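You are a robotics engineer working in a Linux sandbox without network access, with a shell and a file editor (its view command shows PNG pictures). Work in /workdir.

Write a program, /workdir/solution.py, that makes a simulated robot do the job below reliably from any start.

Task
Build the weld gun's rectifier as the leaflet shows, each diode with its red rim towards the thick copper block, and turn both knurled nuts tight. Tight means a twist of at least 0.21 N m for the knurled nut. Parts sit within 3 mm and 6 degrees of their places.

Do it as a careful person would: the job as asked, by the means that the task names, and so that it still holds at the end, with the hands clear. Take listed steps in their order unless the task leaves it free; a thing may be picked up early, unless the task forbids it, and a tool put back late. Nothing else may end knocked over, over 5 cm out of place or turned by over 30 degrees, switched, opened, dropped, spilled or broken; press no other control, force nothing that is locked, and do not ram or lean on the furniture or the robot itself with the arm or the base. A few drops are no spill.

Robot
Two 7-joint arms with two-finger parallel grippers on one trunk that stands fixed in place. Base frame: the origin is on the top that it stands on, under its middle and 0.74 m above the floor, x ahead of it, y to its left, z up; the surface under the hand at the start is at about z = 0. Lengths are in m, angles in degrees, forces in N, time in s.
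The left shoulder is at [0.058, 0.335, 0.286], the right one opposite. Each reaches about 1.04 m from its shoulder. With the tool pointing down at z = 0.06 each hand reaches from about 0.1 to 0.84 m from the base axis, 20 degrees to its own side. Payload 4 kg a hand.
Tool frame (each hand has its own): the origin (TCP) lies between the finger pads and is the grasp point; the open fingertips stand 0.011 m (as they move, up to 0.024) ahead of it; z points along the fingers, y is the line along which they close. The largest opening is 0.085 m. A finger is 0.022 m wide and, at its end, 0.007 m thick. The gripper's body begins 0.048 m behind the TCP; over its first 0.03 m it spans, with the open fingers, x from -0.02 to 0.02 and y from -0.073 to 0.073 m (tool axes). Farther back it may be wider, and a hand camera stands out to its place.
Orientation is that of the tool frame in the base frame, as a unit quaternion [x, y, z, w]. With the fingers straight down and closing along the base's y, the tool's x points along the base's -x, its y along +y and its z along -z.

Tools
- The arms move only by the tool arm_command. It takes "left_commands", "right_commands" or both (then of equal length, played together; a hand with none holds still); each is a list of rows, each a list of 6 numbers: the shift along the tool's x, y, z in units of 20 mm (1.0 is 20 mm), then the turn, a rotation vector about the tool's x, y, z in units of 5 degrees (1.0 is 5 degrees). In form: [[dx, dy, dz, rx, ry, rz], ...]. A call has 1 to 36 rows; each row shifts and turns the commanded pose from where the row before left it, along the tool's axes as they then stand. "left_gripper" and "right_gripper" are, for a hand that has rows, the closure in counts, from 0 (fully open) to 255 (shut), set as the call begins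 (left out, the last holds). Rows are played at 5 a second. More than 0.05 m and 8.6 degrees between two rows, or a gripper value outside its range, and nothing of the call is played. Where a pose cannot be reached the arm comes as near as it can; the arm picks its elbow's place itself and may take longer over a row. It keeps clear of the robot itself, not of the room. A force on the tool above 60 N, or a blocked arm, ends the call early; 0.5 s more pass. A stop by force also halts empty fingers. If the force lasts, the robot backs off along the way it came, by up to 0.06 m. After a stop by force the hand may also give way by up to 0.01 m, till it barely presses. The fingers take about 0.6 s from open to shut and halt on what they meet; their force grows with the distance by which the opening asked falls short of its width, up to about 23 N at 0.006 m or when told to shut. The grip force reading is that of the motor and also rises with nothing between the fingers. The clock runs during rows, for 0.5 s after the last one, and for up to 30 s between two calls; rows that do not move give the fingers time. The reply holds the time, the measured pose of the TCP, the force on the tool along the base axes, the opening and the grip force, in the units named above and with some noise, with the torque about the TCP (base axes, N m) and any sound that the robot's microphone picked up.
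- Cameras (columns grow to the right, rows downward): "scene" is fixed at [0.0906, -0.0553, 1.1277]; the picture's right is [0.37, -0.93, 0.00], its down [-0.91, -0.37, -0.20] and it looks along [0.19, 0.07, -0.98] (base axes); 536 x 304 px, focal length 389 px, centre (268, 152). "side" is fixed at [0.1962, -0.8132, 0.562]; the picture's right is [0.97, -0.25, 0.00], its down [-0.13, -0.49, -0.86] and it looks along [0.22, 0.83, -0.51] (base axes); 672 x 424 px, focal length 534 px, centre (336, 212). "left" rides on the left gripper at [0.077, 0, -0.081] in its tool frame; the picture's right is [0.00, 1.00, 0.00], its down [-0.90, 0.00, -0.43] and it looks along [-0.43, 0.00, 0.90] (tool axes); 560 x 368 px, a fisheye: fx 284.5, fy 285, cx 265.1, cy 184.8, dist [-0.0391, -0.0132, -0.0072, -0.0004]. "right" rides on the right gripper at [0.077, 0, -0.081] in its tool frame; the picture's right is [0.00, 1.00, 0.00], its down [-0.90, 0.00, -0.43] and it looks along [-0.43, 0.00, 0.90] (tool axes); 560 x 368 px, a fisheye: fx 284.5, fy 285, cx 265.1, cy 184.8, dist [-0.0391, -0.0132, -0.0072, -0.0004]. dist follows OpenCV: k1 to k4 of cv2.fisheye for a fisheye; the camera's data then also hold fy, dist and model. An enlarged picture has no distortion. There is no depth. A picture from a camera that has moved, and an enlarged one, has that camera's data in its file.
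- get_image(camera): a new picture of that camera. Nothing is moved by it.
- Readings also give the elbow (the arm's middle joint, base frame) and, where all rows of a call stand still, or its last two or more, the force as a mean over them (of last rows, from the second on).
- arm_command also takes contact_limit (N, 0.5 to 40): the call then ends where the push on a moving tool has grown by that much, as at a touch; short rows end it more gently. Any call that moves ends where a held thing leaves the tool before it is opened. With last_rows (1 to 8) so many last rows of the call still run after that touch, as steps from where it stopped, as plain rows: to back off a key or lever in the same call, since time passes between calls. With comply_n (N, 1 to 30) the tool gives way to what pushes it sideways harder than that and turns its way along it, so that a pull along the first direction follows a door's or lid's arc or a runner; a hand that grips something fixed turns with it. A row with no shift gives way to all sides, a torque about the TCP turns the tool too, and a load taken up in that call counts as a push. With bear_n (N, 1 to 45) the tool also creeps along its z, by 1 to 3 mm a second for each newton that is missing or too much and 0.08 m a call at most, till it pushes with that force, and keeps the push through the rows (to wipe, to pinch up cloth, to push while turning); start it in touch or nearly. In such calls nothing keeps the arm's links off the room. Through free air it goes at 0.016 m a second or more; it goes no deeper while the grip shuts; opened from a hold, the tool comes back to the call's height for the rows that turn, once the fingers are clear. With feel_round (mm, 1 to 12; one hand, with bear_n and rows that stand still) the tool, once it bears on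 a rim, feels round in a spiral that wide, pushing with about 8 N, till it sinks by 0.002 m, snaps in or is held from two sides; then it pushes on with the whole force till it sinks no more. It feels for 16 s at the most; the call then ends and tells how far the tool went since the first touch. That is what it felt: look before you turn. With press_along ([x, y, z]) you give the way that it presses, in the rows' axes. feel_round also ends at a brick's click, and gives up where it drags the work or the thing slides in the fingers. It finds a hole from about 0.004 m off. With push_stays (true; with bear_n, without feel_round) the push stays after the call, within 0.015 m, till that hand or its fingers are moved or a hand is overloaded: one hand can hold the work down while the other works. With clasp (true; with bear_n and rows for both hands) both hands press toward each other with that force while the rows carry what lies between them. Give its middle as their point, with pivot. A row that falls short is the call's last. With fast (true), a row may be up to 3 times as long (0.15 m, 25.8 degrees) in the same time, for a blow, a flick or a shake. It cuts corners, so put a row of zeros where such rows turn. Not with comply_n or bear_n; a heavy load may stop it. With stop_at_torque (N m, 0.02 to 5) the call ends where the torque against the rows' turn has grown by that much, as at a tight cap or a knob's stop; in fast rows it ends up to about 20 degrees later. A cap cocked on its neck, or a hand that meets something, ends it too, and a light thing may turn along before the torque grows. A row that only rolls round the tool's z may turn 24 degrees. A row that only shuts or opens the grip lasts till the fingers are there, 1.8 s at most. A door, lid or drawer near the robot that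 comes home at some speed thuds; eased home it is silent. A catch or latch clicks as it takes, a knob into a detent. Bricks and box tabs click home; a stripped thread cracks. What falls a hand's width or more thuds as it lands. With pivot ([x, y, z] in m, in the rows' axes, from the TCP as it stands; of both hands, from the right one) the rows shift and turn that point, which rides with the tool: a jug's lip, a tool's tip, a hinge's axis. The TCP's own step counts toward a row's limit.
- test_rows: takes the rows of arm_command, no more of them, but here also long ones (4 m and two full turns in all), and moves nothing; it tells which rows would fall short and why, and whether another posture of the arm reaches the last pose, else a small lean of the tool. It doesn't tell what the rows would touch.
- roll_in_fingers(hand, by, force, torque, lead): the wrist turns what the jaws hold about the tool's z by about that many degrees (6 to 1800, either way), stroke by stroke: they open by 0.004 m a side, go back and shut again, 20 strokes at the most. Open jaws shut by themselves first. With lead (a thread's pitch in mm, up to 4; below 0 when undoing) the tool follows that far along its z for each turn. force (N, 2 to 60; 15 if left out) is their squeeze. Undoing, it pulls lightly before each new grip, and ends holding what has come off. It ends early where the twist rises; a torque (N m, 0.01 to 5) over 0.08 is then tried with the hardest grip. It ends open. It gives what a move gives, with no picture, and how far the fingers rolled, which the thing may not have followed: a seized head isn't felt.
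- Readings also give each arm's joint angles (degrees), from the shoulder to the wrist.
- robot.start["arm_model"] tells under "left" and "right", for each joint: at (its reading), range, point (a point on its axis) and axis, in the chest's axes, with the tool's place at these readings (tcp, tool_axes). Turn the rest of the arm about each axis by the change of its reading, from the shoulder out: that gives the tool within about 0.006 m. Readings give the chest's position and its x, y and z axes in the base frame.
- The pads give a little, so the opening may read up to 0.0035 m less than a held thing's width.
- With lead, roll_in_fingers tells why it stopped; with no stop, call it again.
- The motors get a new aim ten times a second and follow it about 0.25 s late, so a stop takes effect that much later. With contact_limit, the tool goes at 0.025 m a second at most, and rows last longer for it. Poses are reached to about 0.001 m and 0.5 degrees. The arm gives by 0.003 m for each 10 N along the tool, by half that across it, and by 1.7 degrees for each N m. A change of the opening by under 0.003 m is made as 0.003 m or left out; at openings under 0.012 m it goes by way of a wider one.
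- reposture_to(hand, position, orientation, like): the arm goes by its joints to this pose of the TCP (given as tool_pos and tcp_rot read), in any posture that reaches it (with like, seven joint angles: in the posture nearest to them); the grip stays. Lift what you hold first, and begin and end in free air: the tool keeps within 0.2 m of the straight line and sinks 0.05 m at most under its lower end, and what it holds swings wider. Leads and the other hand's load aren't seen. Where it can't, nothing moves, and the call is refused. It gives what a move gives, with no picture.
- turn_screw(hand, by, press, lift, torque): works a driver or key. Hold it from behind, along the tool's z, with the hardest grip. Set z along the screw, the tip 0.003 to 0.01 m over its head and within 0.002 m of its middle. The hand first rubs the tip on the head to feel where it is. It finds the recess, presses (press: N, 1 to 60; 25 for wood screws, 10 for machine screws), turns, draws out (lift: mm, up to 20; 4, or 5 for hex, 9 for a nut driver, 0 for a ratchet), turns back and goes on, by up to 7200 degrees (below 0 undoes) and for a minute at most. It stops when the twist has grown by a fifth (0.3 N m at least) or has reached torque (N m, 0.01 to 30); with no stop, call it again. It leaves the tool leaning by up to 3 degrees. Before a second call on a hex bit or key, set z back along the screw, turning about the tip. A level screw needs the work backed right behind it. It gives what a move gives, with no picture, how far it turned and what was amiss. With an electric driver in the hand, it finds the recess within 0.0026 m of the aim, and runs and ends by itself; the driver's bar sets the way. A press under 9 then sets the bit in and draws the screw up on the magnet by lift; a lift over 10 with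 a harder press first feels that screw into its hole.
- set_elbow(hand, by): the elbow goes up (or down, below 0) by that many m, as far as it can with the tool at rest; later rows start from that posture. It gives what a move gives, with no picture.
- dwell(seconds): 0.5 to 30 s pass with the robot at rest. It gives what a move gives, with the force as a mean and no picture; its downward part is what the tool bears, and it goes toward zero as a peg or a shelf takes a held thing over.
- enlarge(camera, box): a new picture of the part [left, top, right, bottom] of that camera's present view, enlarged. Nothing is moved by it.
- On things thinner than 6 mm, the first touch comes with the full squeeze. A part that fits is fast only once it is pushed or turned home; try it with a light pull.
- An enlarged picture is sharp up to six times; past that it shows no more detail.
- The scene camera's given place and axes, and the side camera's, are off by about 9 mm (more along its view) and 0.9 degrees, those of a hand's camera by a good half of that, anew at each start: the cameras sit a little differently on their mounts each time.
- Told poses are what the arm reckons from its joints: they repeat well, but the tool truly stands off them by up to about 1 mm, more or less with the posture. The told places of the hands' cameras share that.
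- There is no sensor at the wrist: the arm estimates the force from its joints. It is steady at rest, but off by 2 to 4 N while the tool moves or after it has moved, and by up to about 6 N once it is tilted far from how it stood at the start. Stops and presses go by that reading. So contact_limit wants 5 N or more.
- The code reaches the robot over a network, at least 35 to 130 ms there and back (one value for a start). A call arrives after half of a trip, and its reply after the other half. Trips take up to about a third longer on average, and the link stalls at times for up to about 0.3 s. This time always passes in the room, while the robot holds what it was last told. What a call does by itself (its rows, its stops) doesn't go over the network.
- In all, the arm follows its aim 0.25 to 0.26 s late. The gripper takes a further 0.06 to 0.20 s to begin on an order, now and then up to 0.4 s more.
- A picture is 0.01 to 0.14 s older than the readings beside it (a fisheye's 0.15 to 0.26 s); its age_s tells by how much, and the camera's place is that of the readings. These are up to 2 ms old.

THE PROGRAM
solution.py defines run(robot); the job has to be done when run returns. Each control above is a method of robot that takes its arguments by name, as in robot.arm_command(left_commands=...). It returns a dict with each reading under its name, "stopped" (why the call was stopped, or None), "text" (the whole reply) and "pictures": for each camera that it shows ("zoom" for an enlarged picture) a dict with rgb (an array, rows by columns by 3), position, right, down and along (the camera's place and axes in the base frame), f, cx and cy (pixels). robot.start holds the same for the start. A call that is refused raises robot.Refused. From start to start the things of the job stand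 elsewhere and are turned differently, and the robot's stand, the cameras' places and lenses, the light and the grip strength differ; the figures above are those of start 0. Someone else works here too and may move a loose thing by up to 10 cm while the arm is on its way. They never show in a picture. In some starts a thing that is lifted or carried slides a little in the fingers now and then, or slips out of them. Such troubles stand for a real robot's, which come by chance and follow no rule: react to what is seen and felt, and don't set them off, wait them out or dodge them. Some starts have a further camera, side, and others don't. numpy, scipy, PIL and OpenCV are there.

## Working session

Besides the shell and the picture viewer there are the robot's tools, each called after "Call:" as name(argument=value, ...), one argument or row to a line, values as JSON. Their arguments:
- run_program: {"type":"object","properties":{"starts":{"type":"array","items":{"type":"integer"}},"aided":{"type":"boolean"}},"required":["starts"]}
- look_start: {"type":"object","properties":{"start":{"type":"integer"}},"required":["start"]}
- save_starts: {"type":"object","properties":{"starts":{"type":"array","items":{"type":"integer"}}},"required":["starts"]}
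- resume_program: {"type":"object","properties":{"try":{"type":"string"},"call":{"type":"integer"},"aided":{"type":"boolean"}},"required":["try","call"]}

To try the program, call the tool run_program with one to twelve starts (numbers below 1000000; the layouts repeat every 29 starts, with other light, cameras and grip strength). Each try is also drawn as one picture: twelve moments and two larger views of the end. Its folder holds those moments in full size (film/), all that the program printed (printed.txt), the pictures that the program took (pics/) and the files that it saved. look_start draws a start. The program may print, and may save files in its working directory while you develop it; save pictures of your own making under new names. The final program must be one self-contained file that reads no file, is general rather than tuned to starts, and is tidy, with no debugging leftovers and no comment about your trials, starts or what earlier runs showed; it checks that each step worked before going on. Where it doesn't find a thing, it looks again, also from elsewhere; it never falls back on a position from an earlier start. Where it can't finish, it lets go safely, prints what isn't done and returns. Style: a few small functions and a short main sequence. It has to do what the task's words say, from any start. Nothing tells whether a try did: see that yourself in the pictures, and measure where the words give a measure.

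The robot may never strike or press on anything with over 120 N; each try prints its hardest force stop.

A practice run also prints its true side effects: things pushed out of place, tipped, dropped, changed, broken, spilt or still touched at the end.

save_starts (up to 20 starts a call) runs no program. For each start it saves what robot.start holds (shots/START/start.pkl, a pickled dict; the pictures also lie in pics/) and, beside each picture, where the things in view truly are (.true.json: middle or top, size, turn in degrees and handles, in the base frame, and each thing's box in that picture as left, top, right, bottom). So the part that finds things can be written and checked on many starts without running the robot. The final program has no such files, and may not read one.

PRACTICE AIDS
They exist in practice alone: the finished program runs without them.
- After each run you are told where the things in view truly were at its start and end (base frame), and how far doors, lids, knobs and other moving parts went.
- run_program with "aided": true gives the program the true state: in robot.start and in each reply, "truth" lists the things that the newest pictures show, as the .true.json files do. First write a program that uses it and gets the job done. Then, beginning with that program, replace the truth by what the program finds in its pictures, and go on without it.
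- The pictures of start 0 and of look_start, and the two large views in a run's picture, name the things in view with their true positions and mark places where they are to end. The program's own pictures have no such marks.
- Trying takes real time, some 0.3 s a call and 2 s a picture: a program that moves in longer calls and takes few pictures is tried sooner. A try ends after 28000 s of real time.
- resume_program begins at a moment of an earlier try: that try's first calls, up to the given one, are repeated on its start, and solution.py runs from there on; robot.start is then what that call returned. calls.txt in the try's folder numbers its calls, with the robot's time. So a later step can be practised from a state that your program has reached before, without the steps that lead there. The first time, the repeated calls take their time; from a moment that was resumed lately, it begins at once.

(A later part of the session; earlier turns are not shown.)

```bash
cd /workdir && cat src/d_arm.py src/e_route.py
```

```text
# ---------------------------------------------------------------- the arms

SHOULDERS = {'left': np.array([0.06, 0.33, 0.286]), 'right': np.array([0.06, -0.33, 0.286])}
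UPPER_ARM, FOREARM, HAND = 0.4209, 0.3143, 0.3095
JOINT_RANGE = np.array([[-150, -60, 16, -160, 6, -158], [150, 120, 141, 160, 113, 158]])
ROW_UNITS = np.array([0.02] * 3 + [5.0] * 3)
OPEN = 85 * MM
MIDDLE = flat(0.4, 0)


def fingertips(opening):
    """How far the fingertips stand ahead of the TCP."""
    return np.interp(opening / MM, [0, 28.7, 51.6, 72.5, 85.3], [23.8, 23.6, 20.4, 15.5, 10.8]) * MM


@lru_cache(maxsize=None)
def hand_shape(opening_mm):
    half, tip = opening_mm / 2, fingertips(opening_mm * MM) / MM
    wide = max(half + 31, 62)
    prisms = [box(-20, 20, -wide, wide, -100, -48), disc(80, -200, -100), box(66, 100, -15, 15, -114, -80),
              box(36, 80, -12, 12, -128, -100), box(-54, -36, -19, 19, -120, -83), box(33, 77, -46, 46, -162, -140)]
    prisms += [box(-20, 20, half, wide, -48, -30), box(-20, 20, -wide, -half, -48, -30)]
    for thick, back, front in ((7.5, tip - 16, tip), (15, tip - 36, tip - 16), (26, -30, tip - 36)):
        prisms += [box(-11, 11, half, half + thick, back, front), box(-11, 11, -half - thick, -half, back, front)]
    return solid(prisms)


def posture(side, tool):
    """Base, shoulder, elbow and three wrist angles for a tool frame, with the elbow up."""
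    wrist = moved(tool, [0, 0, -HAND]) - SHOULDERS[side]
    elbow = np.arccos(np.clip((wrist @ wrist - UPPER_ARM ** 2 - FOREARM ** 2) / (2 * UPPER_ARM * FOREARM), -1, 1))
    shoulder = (bearing([wrist[2], np.hypot(*wrist[:2])])
                - bearing([UPPER_ARM + FOREARM * np.cos(elbow), FOREARM * np.sin(elbow)]))
    forearm = turn(z=bearing(wrist)) @ turn(y=shoulder + np.degrees(elbow))
    m = inverse(forearm) @ tool @ turn(z=180)
    return np.array([bearing(wrist), shoulder, np.degrees(elbow),
                     bearing(m[:2, 2]), bearing([m[2, 2], np.hypot(*m[:2, 2])]), bearing([-m[2, 0], m[2, 1]])])


def reaches(side, tool, joints=6):
    angles = posture(side, tool)
    return ((angles > JOINT_RANGE[0]) & (angles < JOINT_RANGE[1]))[:joints].all()


def linkage(side, angles):
    """The elbow's place, the wrist's place and the tool frame of a posture."""
    elbow = shift(*SHOULDERS[side]) @ turn(z=angles[0]) @ turn(y=angles[1]) @ shift(z=UPPER_ARM)
    wrist = elbow @ turn(y=angles[2]) @ shift(z=FOREARM)
    tool = wrist @ turn(z=angles[3]) @ turn(y=angles[4]) @ turn(z=angles[5] + 180) @ shift(z=HAND)
    return elbow[:3, 3], wrist[:3, 3], tool


def line(start, end, step=0.04):
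    """Frames along a straight move, the start left out."""
    change = six_of(inverse(start) @ end)
    count = 1 + int(max(np.linalg.norm(change[:3]) / step, np.linalg.norm(change[3:]) / min(8.0, 400 * step)))
    return [start @ twist(change * (i + 1) / count) for i in range(count)]


class Arm:
    def __init__(self, cell, side):
        self.cell, self.side = cell, side
        self.shoulder = SHOULDERS[side]
        self.lens = cell.robot.start['pictures'][side]
        self.camera = inverse(self.tool) @ Picture(self.lens).told
        self.mount, self.bench = np.eye(4), None
        self.load, self.hold = None, None

    @property
    def gripping(self):
        return self.load is not None and (self.load.kind.width - 5) * MM < self.opening < self.load.kind.gape - 4 * MM

    def read(self, name):
        return np.array(self.cell.readings[f'{self.side}_{name}'])

    @property
    def tool(self):
        frame = shift(*self.read('tool_pos'))
        frame[:3, :3] = Rotation.from_quat(self.read('tcp_rot')).as_matrix()
        return frame

    @property
    def opening(self):
        return float(self.read('gripper_width'))

    @property
    def roll(self):
        return self.read('joint angles')[6] * (1 if self.side == 'left' else -1)

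    @property
    def other(self):
        return next(arm for arm in self.cell.arms if arm is not self)

    def follow(self, frames, rest=1, **options):
        """Plays the frames as rows. Returns why the arm stopped early, if it did."""
        frames = [self.tool, *frames]
        rows = [(six_of(inverse(a) @ b) / ROW_UNITS).tolist() for a, b in zip(frames, frames[1:])] + [[0] * 6] * rest
        for i in range(0, len(rows), 36):
            stopped = self.cell.call('arm_command', **{f'{self.side}_commands': rows[i:i + 36]}, **options)
            if stopped:
                return stopped
        return None

    def shun(self, goal):
        """Notes a pose that is not to be tried again for the present step."""
        self.cell.shunned.append((self, goal))

    def shuns(self, tool):
        return any(arm is self and np.abs(six_of(inverse(goal) @ tool) / ROW_UNITS).max() < 0.6
                   for arm, goal in self.cell.shunned)

    def slide(self, goal, step=0.03, **options):
        return self.follow(line(self.tool, goal, step), **options)

    def feel(self, goal, step=MM):
        """Goes towards the goal until it touches something. Returns whether it did."""
        return bool(self.slide(goal, step, contact_limit=7))

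    def settle(self, goal, within=0.35 * MM):
        """Takes out what is left of the way. The motors ignore steps under a millimetre, so it comes from afar."""
        for _ in range(3):
            miss = six_of(inverse(self.tool) @ goal)
            if np.linalg.norm(miss[:2]) < within and abs(miss[2]) < 2 * within and np.abs(miss[3:]).max() < 0.4:
                break
            above = goal @ shift(z=-3 * MM)
            self.follow(line(self.tool, above, 0.01) + [above, goal], rest=2)

    def jaws(self, opening):
        counts = np.interp(opening / MM, [0, 28.7, 51.6, 72.5, 85.3], [255, 170, 100, 40, 0])
        self.follow([], rest=3, **{f'{self.side}_gripper': int(counts)})

    def snapshot(self):
        data = self.cell.robot.get_image(camera=self.side)['pictures'][self.side]
        picture = Picture(data, self.mount, self.bench).blank([hand_of(self)])
        if self.bench is None:
            self.bench = picture.bench = bench_tone(picture)
        return picture

    def zoom(self, points, margin):
        """An enlarged picture of these points, with a margin in metres around them."""
        lens, frame = Picture(self.lens), self.tool @ self.camera @ self.mount
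        pixels = lens.project(points, frame)
        margin = margin * lens.focal[0] / np.linalg.norm(points.mean(0) - frame[:3, 3])
        half = np.maximum(np.ptp(pixels, axis=0) / 2 + margin, 36)
        middle, size = (pixels.min(0) + pixels.max(0)) / 2, np.array(lens.open.shape[::-1])
        corners = np.r_[(middle - half).clip(0, size - 40), (middle + half).clip(40, size)]
        reply = self.cell.robot.enlarge(camera=self.side, box=[int(c) for c in corners])
        return Picture(reply['pictures']['zoom'], self.mount, self.bench)


class Cell:
    """The robot and what it knows of the bench."""

    def __init__(self, robot):
        self.robot, self.readings = robot, dict(robot.start)
        self.arms = [Arm(self, side) for side in SHOULDERS]
        self.parts, self.stands, self.shunned = [], [], []
        self.lost_at, self.in_doubt = MIDDLE, False
        self.fixed = MAST + [(COLUMN, flat(*shoulder[:2])) for shoulder in SHOULDERS.values()]

    def call(self, control, **arguments):
        try:
            reply = getattr(self.robot, control)(**arguments)
        except self.robot.Refused as refusal:
            raise Trouble(f'{control} was refused: {refusal}') from refusal
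        self.readings.update(reply)
        return reply['stopped']

    def things(self, *but):
        """The shapes of the parts that are not in a hand."""
        held = [arm.load for arm in self.arms]
        return [(part.shape, part.pose) for part in self.parts if part not in but and part not in held]

    def obstacles(self, *but):
        stands = [stand for stand in self.stands if all(apart(stand[1], part.pose) > 0.01 for part in but)]
        return self.fixed + stands + self.things(*but)

    @property
    def base(self):
        return next(part for part in self.parts if part.kind is BASE)

    @property
    def stack(self):
        return [part for step in STEPS for part in self.parts if part.step is step]

    @property
    def step(self):
        """The first step of the leaflet that is not done."""
        return next((step for step in STEPS if all(part.step is not step for part in self.parts)), None)

    def place_of(self, step):
        return self.base.pose @ step.place


# ---------------------------------------------------------------- keeping clear and getting about

COLUMN = solid([disc(100, 0, 340)])
KEEP_OFF = solid([disc(146, 0, 560)])  # around an arm's column, for the other arm
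LINKS = [solid([disc(104, -50, length / MM + 50)]) for length in (UPPER_ARM, FOREARM, HAND - 0.24)]
MAST = [(solid([disc(100, 0, 80), box(-120, 62, -25, 25, 80, 102)]), np.eye(4)),
        (solid([disc(36, 0, 900)]), aimed([0, 0, 0.1], [-0.1, 0, 0.44]))]
LINK_RADIUS = 0.052
HEADROOM = 0.14
OVER_STUDS = (STUD_TOP + 14) * MM
CARRY_HEIGHTS = (0.03, 0.06, 0.095, OVER_STUDS)
BULGES = (0, 0.04, -0.04, 0.09, -0.09, 0.15, -0.15)
PARKED = np.array([0, 8, 50, 0, 60, 0])


def gap(shape, frame, obstacles):
    """The least distance between a shape and the obstacles, up to 5 cm."""
    least = 0.05
    for other, other_frame in obstacles:
        into_other = inverse(other_frame) @ frame
        if other.distance(moved(into_other, shape.middle)) < shape.radius + least:
            least = min(least, other.distance(moved(into_other, shape.probes)).min(),
                        shape.distance(moved(inverse(into_other), other.probes)).min())
    return least


def hand_of(arm):
    return hand_shape(round(arm.opening / MM)), arm.tool


def links_of(side, elbow, tool):
    joints = SHOULDERS[side], elbow, moved(tool, [0, 0, -HAND]), tool[:3, 3]
    return [(KEEP_OFF, flat(*joints[0][:2]))] + [(link, aimed(a, b)) for link, a, b in zip(LINKS, joints, joints[1:])]


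def body_of(arm):
    """The whole arm as obstacles."""
    return links_of(arm.side, arm.read('elbow'), arm.tool) + [hand_of(arm)]


@lru_cache(maxsize=None)
def parked_body(side):
    elbow, _, tool = linkage(side, PARKED)
    return links_of(side, elbow, tool)


def clearance(side, tool, opening, obstacles, load=None):
    """How much room an arm has in a pose; below zero if it collides."""
    elbow, wrist, _ = linkage(side, posture(side, tool))
    joints = SHOULDERS[side], elbow, wrist, moved(tool, [0, 0, -0.2])
    spine = np.vstack([np.linspace(a, b, 9)[1:] for a, b in zip(joints, joints[1:])])[2:]
    hand = hand_shape(round(opening / MM))
    if hand.lowest(tool) < 0.5 * MM:
        return hand.lowest(tool) - 0.5 * MM
    links = min(other.distance(moved(inverse(frame), spine)).min() for other, frame in obstacles) - LINK_RADIUS
    return min(links, gap(hand, tool, obstacles), gap(load[0], tool @ load[1], obstacles) if load else 1.0)


def sweep(arm, start, end):
    """Frames along the move that turns all joints evenly."""
    side = arm.side
    a, b = posture(side, start), posture(side, end)
    a[5] = arm.roll + wrap(a[5] - arm.roll)
    fine = [linkage(side, q)[2] for q in np.linspace(a, b, 241)]
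    steps = np.array([six_of(inverse(p) @ q) for p, q in zip(fine, fine[1:])])
    rows = np.maximum(np.linalg.norm(steps[:, :3], axis=1) / 0.04, np.linalg.norm(steps[:, 3:], axis=1) / 7.5)
    done = np.r_[0, np.cumsum(rows)]
    marks = np.interp(np.linspace(0, done[-1], 2 + int(done[-1]))[1:], done, np.linspace(0, 1, 241))
    return [linkage(side, a + (b - a) * s)[2] for s in marks]


def overhead(side, tool, height):
    """The pose lifted to a height, and moved along the arm's direction as far as its reach needs."""
    lifted = raised(tool, max(0.0, height - tool[2, 3]))
    away = unit((moved(tool, [0, 0, -HAND]) - SHOULDERS[side]) * [1, 1, 0])
    for by in sorted(np.arange(-0.3, 0.15, 0.01), key=abs):
        if reaches(side, shift(*away * by) @ lifted, joints=5):
            return shift(*away * by) @ lifted
    return None


def curve(start, end, bulge, extra_turn):
    """Frames along a move that bulges to one side and turns evenly about the vertical, both ends included."""
    yaw, way = wrap(yaw_of(end) - yaw_of(start)) + extra_turn, (end - start)[:3, 3]
    rest, side = six_of(inverse(turn(z=yaw) @ start) @ end)[3:], bulge * unit(np.cross(way, [0, 0, 1]))
    count = 2 + int(max(np.hypot(np.linalg.norm(way), np.pi * bulge) / 0.02, np.hypot(yaw, np.linalg.norm(rest)) / 6))
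    return [shift(*start[:3, 3] + s * way + np.sin(np.pi * s) * side) @ turn(z=s * yaw) @ shift(*-start[:3, 3])
            @ start @ turn(*s * rest) for s in np.linspace(0, 1, count)]


def curves(side, start, end):
    for bulge, extra_turn in product(BULGES, (0, 360, -360)):
        frames = curve(start, end, bulge, extra_turn)
        if all(reaches(side, tool) for tool in frames[3:]):
            yield frames


def low_routes(arm, goal, room):
    """Ways that keep the load just above the bench wherever there is room, those over the fewest things first."""
    shape, things = arm.load.shape, arm.cell.obstacles()

    def at(tool, height):
        return raised(tool, height - shape.lowest(tool @ arm.hold))

    def cost(frames):
        return sum(1 + 5 * (gap(shape, at(tool, 0) @ arm.hold, things) < 6 * MM) for tool in frames[::2])

    for frames in sorted(curves(arm.side, at(arm.tool, CARRY_HEIGHTS[0]), at(goal, CARRY_HEIGHTS[0])), key=cost):
        heights = [next((h for h in CARRY_HEIGHTS if room(at(tool, h)) > 8 * MM), OVER_STUDS) for tool in frames]
        poses = [arm.tool, *map(at, frames, maximum_filter1d(heights, 3)), goal]
        yield [tool for a, b in zip(poses, poses[1:]) for tool in line(a, b, 0.022)]


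def routes(arm, goal, room):
    """Ways to the goal, the plainest first."""
    here = arm.tool
    hang = moved(arm.hold, arm.load.shape.corners)[:, 2].max() if arm.load else 0.025
    if apart(here, goal) < (0.02 if arm.load else 0.1) and np.linalg.norm(six_of(inverse(here) @ goal)[3:]) < 30:
        yield line(here, goal, 0.03)
    if arm.load:
        yield from low_routes(arm, goal, room)
    ends = [(overhead(arm.side, here, height), overhead(arm.side, goal, height))
            for height in HEADROOM + hang + np.array([0, 0.07, 0.14, 0.21])]
    ends = [(a, b) for a, b in ends if a is not None and b is not None]
    for a, b in ends:
        yield line(here, a, 0.03) + sweep(arm, a, b) + [b] + line(b, goal, 0.03)
    for a, b in ends[:2]:
        yield from (line(here, a, 0.03) + frames + line(b, goal, 0.03) for frames in curves(arm.side, a, b))


def best_route(arm, goal):
    obstacles = arm.cell.obstacles() + body_of(arm.other)
    load = arm.load and (arm.load.shape, arm.hold)

    def room(tool):
        return clearance(arm.side, tool, arm.opening, obstacles, load)

    wanted = min(9 * MM if load else 25 * MM, room(arm.tool), room(goal)) - 2 * MM
    best = min(0.0, room(arm.tool) - 5 * MM), None
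    for frames in routes(arm, goal, room) if room(goal) > 0 and reaches(arm.side, goal) else ():
        least = min(map(room, frames))
        if least > max(wanted, MM):
            return frames
        best = max(best, (least, frames), key=first)
    return best[1]


def go(arm, goal):
    """Goes to the goal through free air."""
    frames = best_route(arm, goal)
    if frames is None:
        arm.shun(goal)
        raise Trouble(f'the {arm.side} hand has no free way')
    stopped = arm.follow(frames, rest=2)
    if stopped or np.linalg.norm(arm.tool[:3, 3] - goal[:3, 3]) > 0.015:
        log('TEXT', arm.cell.readings['text'][-400:], arm.tool, goal)
        arm.shun(goal)
        raise Trouble(f'the {arm.side} hand did not get there: {stopped}')
    if not arm.load and np.linalg.norm(arm.read('elbow') - linkage(arm.side, posture(arm.side, goal))[0]) > 0.08:
        arm.cell.call('set_elbow', hand=arm.side, by=0.3)


def is_parked(arm):
    return np.linalg.norm(arm.tool[:3, 3] - linkage(arm.side, PARKED)[2][:3, 3]) < 0.03


def is_wound_up(arm):
    """Whether the arm has drifted far from the postures that its moves are planned for."""
    angles = arm.read('joint angles')
    return abs(angles[2]) > 65 or angles[5] < 0


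def park(arm):
    """Takes the arm up out of the way, and unwinds it there."""
    home, angles = linkage(arm.side, PARKED)[2], np.insert(PARKED, 2, 0)
    if not is_parked(arm):
        try:
            go(arm, home)
        except Trouble:
            arm.slide(raised(arm.tool, max(0.0, 0.35 - arm.tool[2, 3])))
            if arm.tool[2, 3] < 0.3:
                raise
    if np.abs(arm.read('joint angles') - angles).max() > 15:
        arm.cell.call('reposture_to', hand=arm.side, position=home[:3, 3].tolist(), like=angles.tolist(),
                      orientation=Rotation.from_matrix(home[:3, :3]).as_quat().tolist())
        log(' unwound', arm.side, arm.read('joint angles').round().astype(int))


def travel(arm, goal):
    """Goes to the goal with the other arm out of the way; a wound-up arm goes by way of its parking place."""
    park(arm.other)
    if is_wound_up(arm) and (arm.cell.in_doubt or not arm.load):
        park(arm)
    go(arm, goal)
    if is_wound_up(arm) and not arm.load:
        park(arm)
        go(arm, goal)
```

```bash
cd /workdir && cat src/g_fallen.py src/h_plan.py
```

```text
# ---------------------------------------------------------------- finding a part that may lie in any way

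CHANCE = np.random.default_rng(0)


def views_of(arm, point):
    """Up to three poses from which the camera sees a point from different sides."""
    obstacles, options = arm.cell.obstacles() + parked_body(arm.other.side), []
    for lean, back, roll in product((0, 20, -20, 40), (0.17, 0.26), range(-150, 151, 30)):
        view = tool_frame(point, bearing(point - arm.shoulder), lean) @ turn(z=roll) @ shift(0.3 * back, 0, -back)
        if reaches(arm.side, view) and view[2, 3] > 0.16:
            sight = unit((view @ arm.camera)[:3, 3] - point)
            options.append((abs(lean) / 100 + back + abs(roll) / 1000 - sight[2], sight, view))
    chosen = []
    while options and len(chosen) < 3:
        options.sort(key=lambda o: min([np.linalg.norm(o[1] - c[1]) for c in chosen] + [1]) - o[0])
        option = options.pop()
        if clearance(arm.side, option[2], OPEN, obstacles) > 0.02:
            chosen.append(option)
    return sorted((view for _, _, view in chosen), key=lambda view: posture(arm.side, view)[5])


def outshines(picture):
    """How much brighter each pixel is than what lies around it, from 0 to 1; glare on the bench is not."""
    grey = picture.smooth.mean(-1)
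    around = cv2.medianBlur(grey.astype(np.uint8), min(len(grey) // 4 * 2 + 1, 251))
    return np.clip(10 * np.log((grey + 8) / (around + 8.0)) - 0.6, 0, 1)


def colour_map(cell, picture, kind):
    """How well each pixel fits the part's colours; half as well where a known part of that colour explains it."""
    colours, tone = {colour for colour, _, has in kind.marks if has}, tones(picture.smooth) - picture.bench
    alike = np.max([alikeness(tone, colour) * (outshines(picture) if colour == 'pale' else 1) for colour in colours], 0)
    known = [(part.shape, part.pose) for part in cell.parts if any(mark[0] in colours for mark in part.kind.marks[:3])]
    return (alike * picture.open * (1 - 0.5 * picture.covered_by(known + cell.fixed[4:5]))).astype(np.float32)


def overlap(picture, image, points):
    """For each set of points, how well the area that they span and the patch of colour cover each other."""
    pixels = picture.project(points)
    off = pixels - pixels.mean(1, keepdims=True)
    area = np.sqrt(np.linalg.det(off.transpose(0, 2, 1) @ off).clip(0))
    distance = np.linalg.norm(points.mean(1) - picture.frame[:3, 3], axis=1)
    return sample(image, pixels).mean(1) ** 1.5 * np.sqrt(area) * distance / picture.focal[0]


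def climb(pictures, maps, points, poses, sizes):
    """Moves each pose about at random, keeping the steps that lay its points better on the colours."""
    scores = np.full(len(poses), -np.inf)
    for size in sizes:
        steps = CHANCE.normal(size=(len(poses), 6)) * size * (CHANCE.random((len(poses), 6)) < 0.5)
        tried = poses.copy()
        tried[:, :3, 3] += steps[:, :3]
        tried[:, :3, :3] = Rotation.from_rotvec(steps[:, 3:] / points.std(0).max()).as_matrix() @ poses[:, :3, :3]
        world = points @ tried[:, :3, :3].transpose(0, 2, 1) + tried[:, None, :3, 3]
        rated = np.mean([overlap(picture, image, world) for picture, image in zip(pictures, maps)], 0)
        rated *= 1 + 30 * world[..., 2].min(1).clip(max=0)
        poses, scores = np.where((rated > scores)[:, None, None], tried, poses), np.maximum(rated, scores)
    return poses[np.argsort(-scores)]


def skin(shape):
    """Seventy points just inside the shape's outer edges."""
    inner = (shape.points - 1.5 * MM * unit(shape.face_a + shape.face_b))[shape.face_a[:, 2] != -shape.face_b[:, 2]]
    return CHANCE.permutation(inner)[:70]


def colour_fits(pictures, maps, kind, point):
    """Poses near the point in which the part would cover its own colours in all pictures, each also turned about."""
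    shape, distinct = kind.shape, []
    inner = skin(shape) - shape.middle
    poses = np.array([flat(*CHANCE.normal(point[:2], 0.025), CHANCE.uniform(0, 360), CHANCE.choice([8 * MM, z]))
                      @ turn(*CHANCE.normal(size=3) * CHANCE.choice([3, 60])) for z in np.linspace(0, 0.11, 600)])
    poses = climb(pictures, maps, inner, poses, np.geomspace(12 * MM, 2 * MM, 120))
    for pose in climb(pictures, maps, inner, poses[:100], np.geomspace(4 * MM, 0.4 * MM, 200)):
        if all(shape.distance(moved(inverse(other) @ pose, inner) + shape.middle).max() > 4 * MM for other in distinct):
            distinct.append(pose)
    centred = [pose @ shift(*-shape.middle[:2]) for pose in distinct[:8]]
    centred += [levelled(pose, shape.middle[2]) for pose in centred[:3]]
    return [pose @ shift(z=-shape.middle[2]) @ face @ turn(z=yaw)
            for pose in centred for face in (np.eye(4), kind.over) for yaw in kind.yaws]


def stack_poses(cell):
    """Poses that the next part may have on the stack: in its place, further down its thread, or caught on its guide."""
    place, gate = cell.place_of(cell.step), cell.step.gate
    return [levelled(place, z) @ turn(y=pitch) for z, pitch in (
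        (place[2, 3], 0), (place[2, 3] - 6 * MM, 0), (gate, 0), (gate - 11 * MM, 17), (gate - 11 * MM, -17))]


def colour_share(picture, image, points):
    """How well the colours fit at those of the points that the picture should show."""
    pixels = picture.project(points)
    seen = picture.holds(pixels) & ~hidden(picture, points, picture.screens)
    return (sample(image, pixels[None])[0] * seen).sum() / max(seen.sum(), len(points) / 4)


def fit_anyhow(cell, pictures, kind, point):
    """The score and the pose of the best fit of a part near the point."""
    def fit_from(start):
        pose, edges = refine(pictures, shape, start, (4, 4, 4, 6, 6, 6 * (kind.period > 0)), (4, 2.5, 1.5, 1, 0.6, 0.4))
        taken = any(part.shape.distance(moved(inverse(part.pose) @ pose, np.multiply(kind.grip, MM))) < -1.5 * MM
                    for part in cell.parts if part.kind is not BASE)
        possible = not taken and shape.lowest(pose) > -4 * MM and face_fits(pictures, kind, pose)
        share = np.median([colour_share(*shown, moved(pose, skin(shape))) for shown in zip(pictures, maps)])
        return edges * min(share / 0.65, 1) * possible, pose

    shape, maps = kind.shape, [colour_map(cell, picture, kind) for picture in pictures]
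    return max(map(fit_from, stack_poses(cell) + colour_fits(pictures, maps, kind, point)), key=first)


def inspect(arm, kind, point):
    """Looks at a point from several sides, and notes the part if it is there."""
    cell, pictures, point = arm.cell, [], np.array(point)
    size = kind.shape.radius + 0.035
    for view in views_of(arm, point):
        with suppress(Trouble):
            travel(arm, view)
            pictures.append(close_up(arm, point + dots((-1, 1), (-1, 1), [0]) * size / MM, 0.01, []))
    score, pose = fit_anyhow(cell, pictures, kind, point) if len(pictures) > 1 else (0, None)
    log(' INSPECT', kind.name, point * 1000, score, pose, inspected=(pictures, kind, point, pose))
    if score > 0.45:
        cell.parts.append(Part(kind, pose, fallen=True))
        cell.parts[-1].lay(pose)
    return score > 0.45


def patches(cell, picture, kind):
    """Points on the bench at which a picture shows the part's colours and no known part, the likeliest first."""
    x, y = np.mgrid[-0.06:1.05:4 * MM, -0.7:0.7:4 * MM]
    grid = np.stack([x, y, np.full_like(x, 0.01)], -1)
    pixels = picture.project(grid)
    amount = sample((colour_map(cell, picture, kind) > 0.55).astype(np.float32), pixels) * picture.holds(pixels)
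    blur = np.sqrt(np.ptp(kind.shape.corners, axis=0)[1:].prod()) / (8 * MM)
    amount = cv2.GaussianBlur(amount, (0, 0), blur) - cv2.GaussianBlur(amount, (0, 0), 3 * blur + 4)
    peaks = (amount > 0.08) & (amount == cv2.dilate(amount, np.ones((15, 15))))
    worth = amount[peaks] - 2 * np.linalg.norm(grid[peaks][:, :2] - cell.lost_at[:2, 3], axis=1)
    return grid[peaks][np.argsort(-worth)]


def by_nearness(cell, pose):
    """The arms, the one at work first unless the place is far from it."""
    return sorted(cell.arms, key=lambda arm: apart(pose, shift(*arm.shoulder)) + 0.3 * is_parked(arm))


def search(cell, kind):
    """Looks for a part around the place where something was lost, and then all over the bench."""
    arms, tried = by_nearness(cell, cell.lost_at), []
    if apart(cell.lost_at, cell.base.pose) < 0.06 and inspect(arms[0], kind, [*cell.lost_at[:2, 3], 0.05]):
        return
    near = views_of(arms[0], raised(levelled(cell.lost_at, 0), 0.12)[:3, 3])[1:2]
    for arm, view in [(arms[0], view) for view in near] + [(a, lookout(a, *out)) for out in LOOKOUTS for a in arms]:
        with suppress(Trouble):
            travel(arm, view)
            for point in patches(cell, arm.snapshot().blank(cell.fixed[:4]), kind)[:3]:
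                if all(np.linalg.norm(point - other) > 0.03 for other in tried):
                    tried.append(point)
                    if inspect(by_nearness(cell, shift(*point))[0], kind, point):
                        return


# ---------------------------------------------------------------- choosing a hand and a grasp

PAD = dots(range(-11, 12), [0], range(-30, 1))
LEAST_ROOM, AMPLE_ROOM = 1.5 * MM, 12 * MM
LEANS = (0, 10, 20, 30, 47, 55, 66)
Pick = namedtuple('Pick', 'merit arm part pose grasp')


@contextmanager
def imagine(thing, **changes):
    """Lets plans be made as if the thing were changed in this way."""
    real = {name: getattr(thing, name) for name in changes}
    vars(thing).update(changes)
    try:
        yield
    finally:
        vars(thing).update(real)


def grasps(part, lean):
    """Tool frames in the part's own frame that put the middle of the pads on it, whichever side of it is up."""
    kind, grip = part.kind, np.multiply(part.kind.grip, MM)
    depth = min(grip[2] - kind.tips * MM, moved(part.pose, grip)[2] - 1.2 * MM)
    tilted = tool_frame([0, 0, 0], 0, lean)
    pad = moved(tilted @ shift(z=fingertips(kind.width * MM)), PAD)
    up = -depth - pad[:, 2].min()
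    along = pad[pad[:, 2] + up < max(depth, 0) + 2 * MM, 0].mean()
    return [shift(*grip) @ turn(y=pitch) @ turn(z=yaw) @ shift(-along, 0, up) @ tilted
            for pitch in ((0, 90, -90, 180) if tilt_of(part.pose) > 45 else (0,)) for yaw in kind.yaws]


def alike(kind, pose):
    """The poses in which a part looks the same."""
    faces = [pose, pose @ kind.over] if TURNED_OVER.get(kind) is kind and tilt_of(pose) > 75 else [pose]
    return [face @ turn(z=angle) for face in faces for angle in range(0, 360, kind.period or 15)]


def lift_of(cell, part):
    """How far the part has to rise to be free."""
    at_studs = part.kind is not BASE and gap(part.shape, part.pose, [(BASE.shape, cell.base.pose)]) < 4 * MM
    return OVER_STUDS - part.shape.lowest(part.pose) if at_studs else part.kind.lift


def merit(arm, part, tools):
    """The room that the opened hand has in these poses, less a little for a far-turned wrist; -1 out of reach."""
    if part.kind is NUT and tools[0][2, 3] > NUT_SEAT:
        tools = tools + [tools[0] @ turn(z=stroke) for stroke in (30, 60, 90)]
    if not all(reaches(arm.side, tool) and not arm.shuns(tool) for tool in tools):
        return -1.0
    room, obstacles = AMPLE_ROOM, arm.cell.obstacles(part) + parked_body(arm.other.side)
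    for tool in [*tools, overhead(arm.side, tools[0], HEADROOM + 0.03)]:
        room = -1.0 if tool is None or room < 0 else min(room, clearance(arm.side, tool, part.kind.gape, obstacles))
    return room * (1 - abs(posture(arm.side, tools[0])[5]) / 600 - abs(tools[0][2, 1]) / 2)


def best_pick(arm, part, grasp):
    """Of the poses in which the part looks the same, the one for which this grasp works best."""
    def rate(tool):
        return merit(arm, part, [tool, raised(tool, lift), tool @ shift(z=-0.08)])
    lift = lift_of(arm.cell, part)
    return max((Pick(rate(pose @ grasp), arm, part, pose, grasp) for pose in alike(part.kind, part.pose)), key=first)


def best_place(arm, part, grasp, place):
    """The same for putting it down: the merit and the pose."""
    def rate(tool):
        return merit(arm, part, [raised(tool, 4 * MM), raised(tool, lift), tool @ shift(z=-0.08)])
    lift = OVER_STUDS - place[2, 3] if place[2, 3] else 0.03
    return max(((rate(pose @ grasp), pose) for pose in alike(part.kind, place)), key=first)


def choose_pick(cell, parts, usable, then):
    """The least leaning way to take one of the parts with a usable grasp, for which then(pick) tells a merit too."""
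    for lean in LEANS:
        picks = [best_pick(arm, part, grasp) for part in parts for arm in cell.arms
                 for side in {lean, -lean} for grasp in grasps(part, side) if usable(part, grasp)]
        rated = [(pick.merit + after - 2 * MM * is_parked(pick.arm), pick) for pick in picks
                 if pick.merit > LEAST_ROOM and (after := then(pick)) > LEAST_ROOM]
        if rated:
            return max(rated, key=first)[1]
    return None


def base_is_served(cell):
    """Whether for each step one hand has room at the tie plate, pointing straight down."""
    def serves(arm, part):
        return any(best_place(arm, part, grasp, part.pose)[0] > LEAST_ROOM for grasp in grasps(part, 0))

    with imagine(cell, parts=[cell.base]):
        return all(any(serves(arm, Part(step.kind, cell.place_of(step))) for arm in cell.arms) for step in STEPS)


def direct_pick(cell, parts):
    """A pick that takes one of the parts straight to its place."""
    kind, place = cell.step.kind, cell.place_of(cell.step)
    return choose_pick(cell, parts, lambda part, grasp: part.kind is kind and abs(lean_of(grasp)) < kind.lean,
                       lambda pick: best_place(pick.arm, pick.part, pick.grasp, place)[0])


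def free_spots(cell, part):
    """Places on the bench with room for the part, from the middle between the arms outwards."""
    spots = [shift(*p) for p in dots(range(200, 621, 40), range(-280, 281, 40), [0])]
    obstacles = cell.obstacles(part)
    for spot in sorted(spots, key=lambda spot: 3 * apart(spot, MIDDLE) + 2 * apart(spot, part.pose)):
        for yaw in range(0, max(part.kind.period, 1), 45):
            if gap(part.shape, spot @ turn(z=yaw), obstacles) > 0.025:
                yield spot @ turn(z=yaw)


def attitude(part, grasp, wanted, pitch):
    """The part's frame when it stands tipped by that much from lying as the wanted kind, if the hand can lean so."""
    for side in (1, -1):
        edge = shift(side * part.shape.corners[:, 0].max() * (pitch < 90))
        frame = edge @ turn(y=side * pitch) @ inverse(edge) @ (np.eye(4) if part.kind is wanted else wanted.over)
        if -51 < lean_of(frame @ grasp) < 70:
            return raised(frame, -part.shape.lowest(frame))
    return None


def resting_place(arm, part, grasp, pitch):
    """On a free spot from which it can go on: the part's frame as it is set down, and the part as it comes to rest."""
    cell, wanted = arm.cell, arm.cell.step.kind
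    frame = attitude(part, grasp, wanted, pitch)
    for spot in islice(free_spots(cell, part), 0 if frame is None else 90):
        room, spot = best_place(arm, part, frame @ grasp, spot)
        rest = Part(wanted, spot) if pitch < 90 else Part(part.kind, spot @ frame)
        if room > AMPLE_ROOM / 2 and gap(rest.shape, rest.pose, cell.obstacles(part)) > (0.02 if pitch < 90 else 0.04):
            with imagine(part, kind=rest.kind, pose=rest.pose):
                if pitch == 180 or direct_pick(cell, [part]):
                    return spot @ frame, rest
    return None


def relay_pick(cell, parts):
    """A pick that brings one of the parts nearer, or the right way up, by way of a spot on the bench."""
    wanted = cell.step.kind
    for pitch in wanted.pitches:
        if pick := choose_pick(cell, parts, lambda part, grasp: attitude(part, grasp, wanted, pitch) is not None,
                               lambda p: AMPLE_ROOM * bool(resting_place(p.arm, p.part, p.grasp, pitch))):
            return pick
    return None


def rough_picks(cell, part):
    """Ways to take a long part that are good enough to slide it: off its middle, and askew."""
    kinds, width = [part.kind], part.kind.width - 2 * part.kind.grip[1]
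    if part.kind.period and part.kind is not BASE:
        kinds = [replace(part.kind, width=width, grip=(x, 0, part.kind.grip[2]), yaws=(skew, 180 + skew),
                         spare=14 + 0.7 * abs(skew))
                 for skew in (0, 15, -15, 30, -30) for x in (0, 30, -30, 47, -47)]
    for kind in kinds:
        handle = Part(kind, part.pose) if kind is not part.kind else part
        picks = [best_pick(arm, handle, grasp) for lean in (0, 15, 30, 45, 55, -15, -30) for arm in cell.arms
                 for grasp in grasps(handle, lean)]
        yield from (pick for pick in picks if pick.merit > 2 * LEAST_ROOM)


def plan_slide(cell, part, suits):
    """A rough pick and the hand's way along the bench that brings the part to where suits() holds."""
    picks, obstacles = list(islice(rough_picks(cell, part), 12)), cell.obstacles(part)
    least = min(gap(part.shape, part.pose, obstacles), 8 * MM) - MM
    moves = product(np.arange(0.04, 0.22, 0.03), range(0, 360, 30), (0, 25, -25, 50, -50))
    for distance, direction, yaw in sorted(moves, key=lambda move: move[0] + abs(move[2]) * MM):
        goal = shift(*moved(turn(z=direction), [distance, 0, 0])) @ part.pose @ turn(z=yaw)
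        way = line(part.pose, goal, 0.01)
        if (apart(goal, MIDDLE) > max(0.25, apart(part.pose, MIDDLE)) or gap(part.shape, goal, obstacles) < 0.015
                or any(gap(part.shape, pose, obstacles) < least for pose in way)):
            continue
        for pick in picks:
            tools = [raised(pose @ inverse(part.pose) @ pick.pose @ pick.grasp, 3 * MM) for pose in way]
            if all(reaches(pick.arm.side, tool) for tool in tools) and all(
                    clearance(pick.arm.side, tool, pick.part.kind.gape, obstacles) > LEAST_ROOM for tool in tools):
                with imagine(part, pose=goal):
                    if suits():
                        return pick, tools
                break
    raise Trouble(f'the {part.kind.name} cannot be brought within reach')
```

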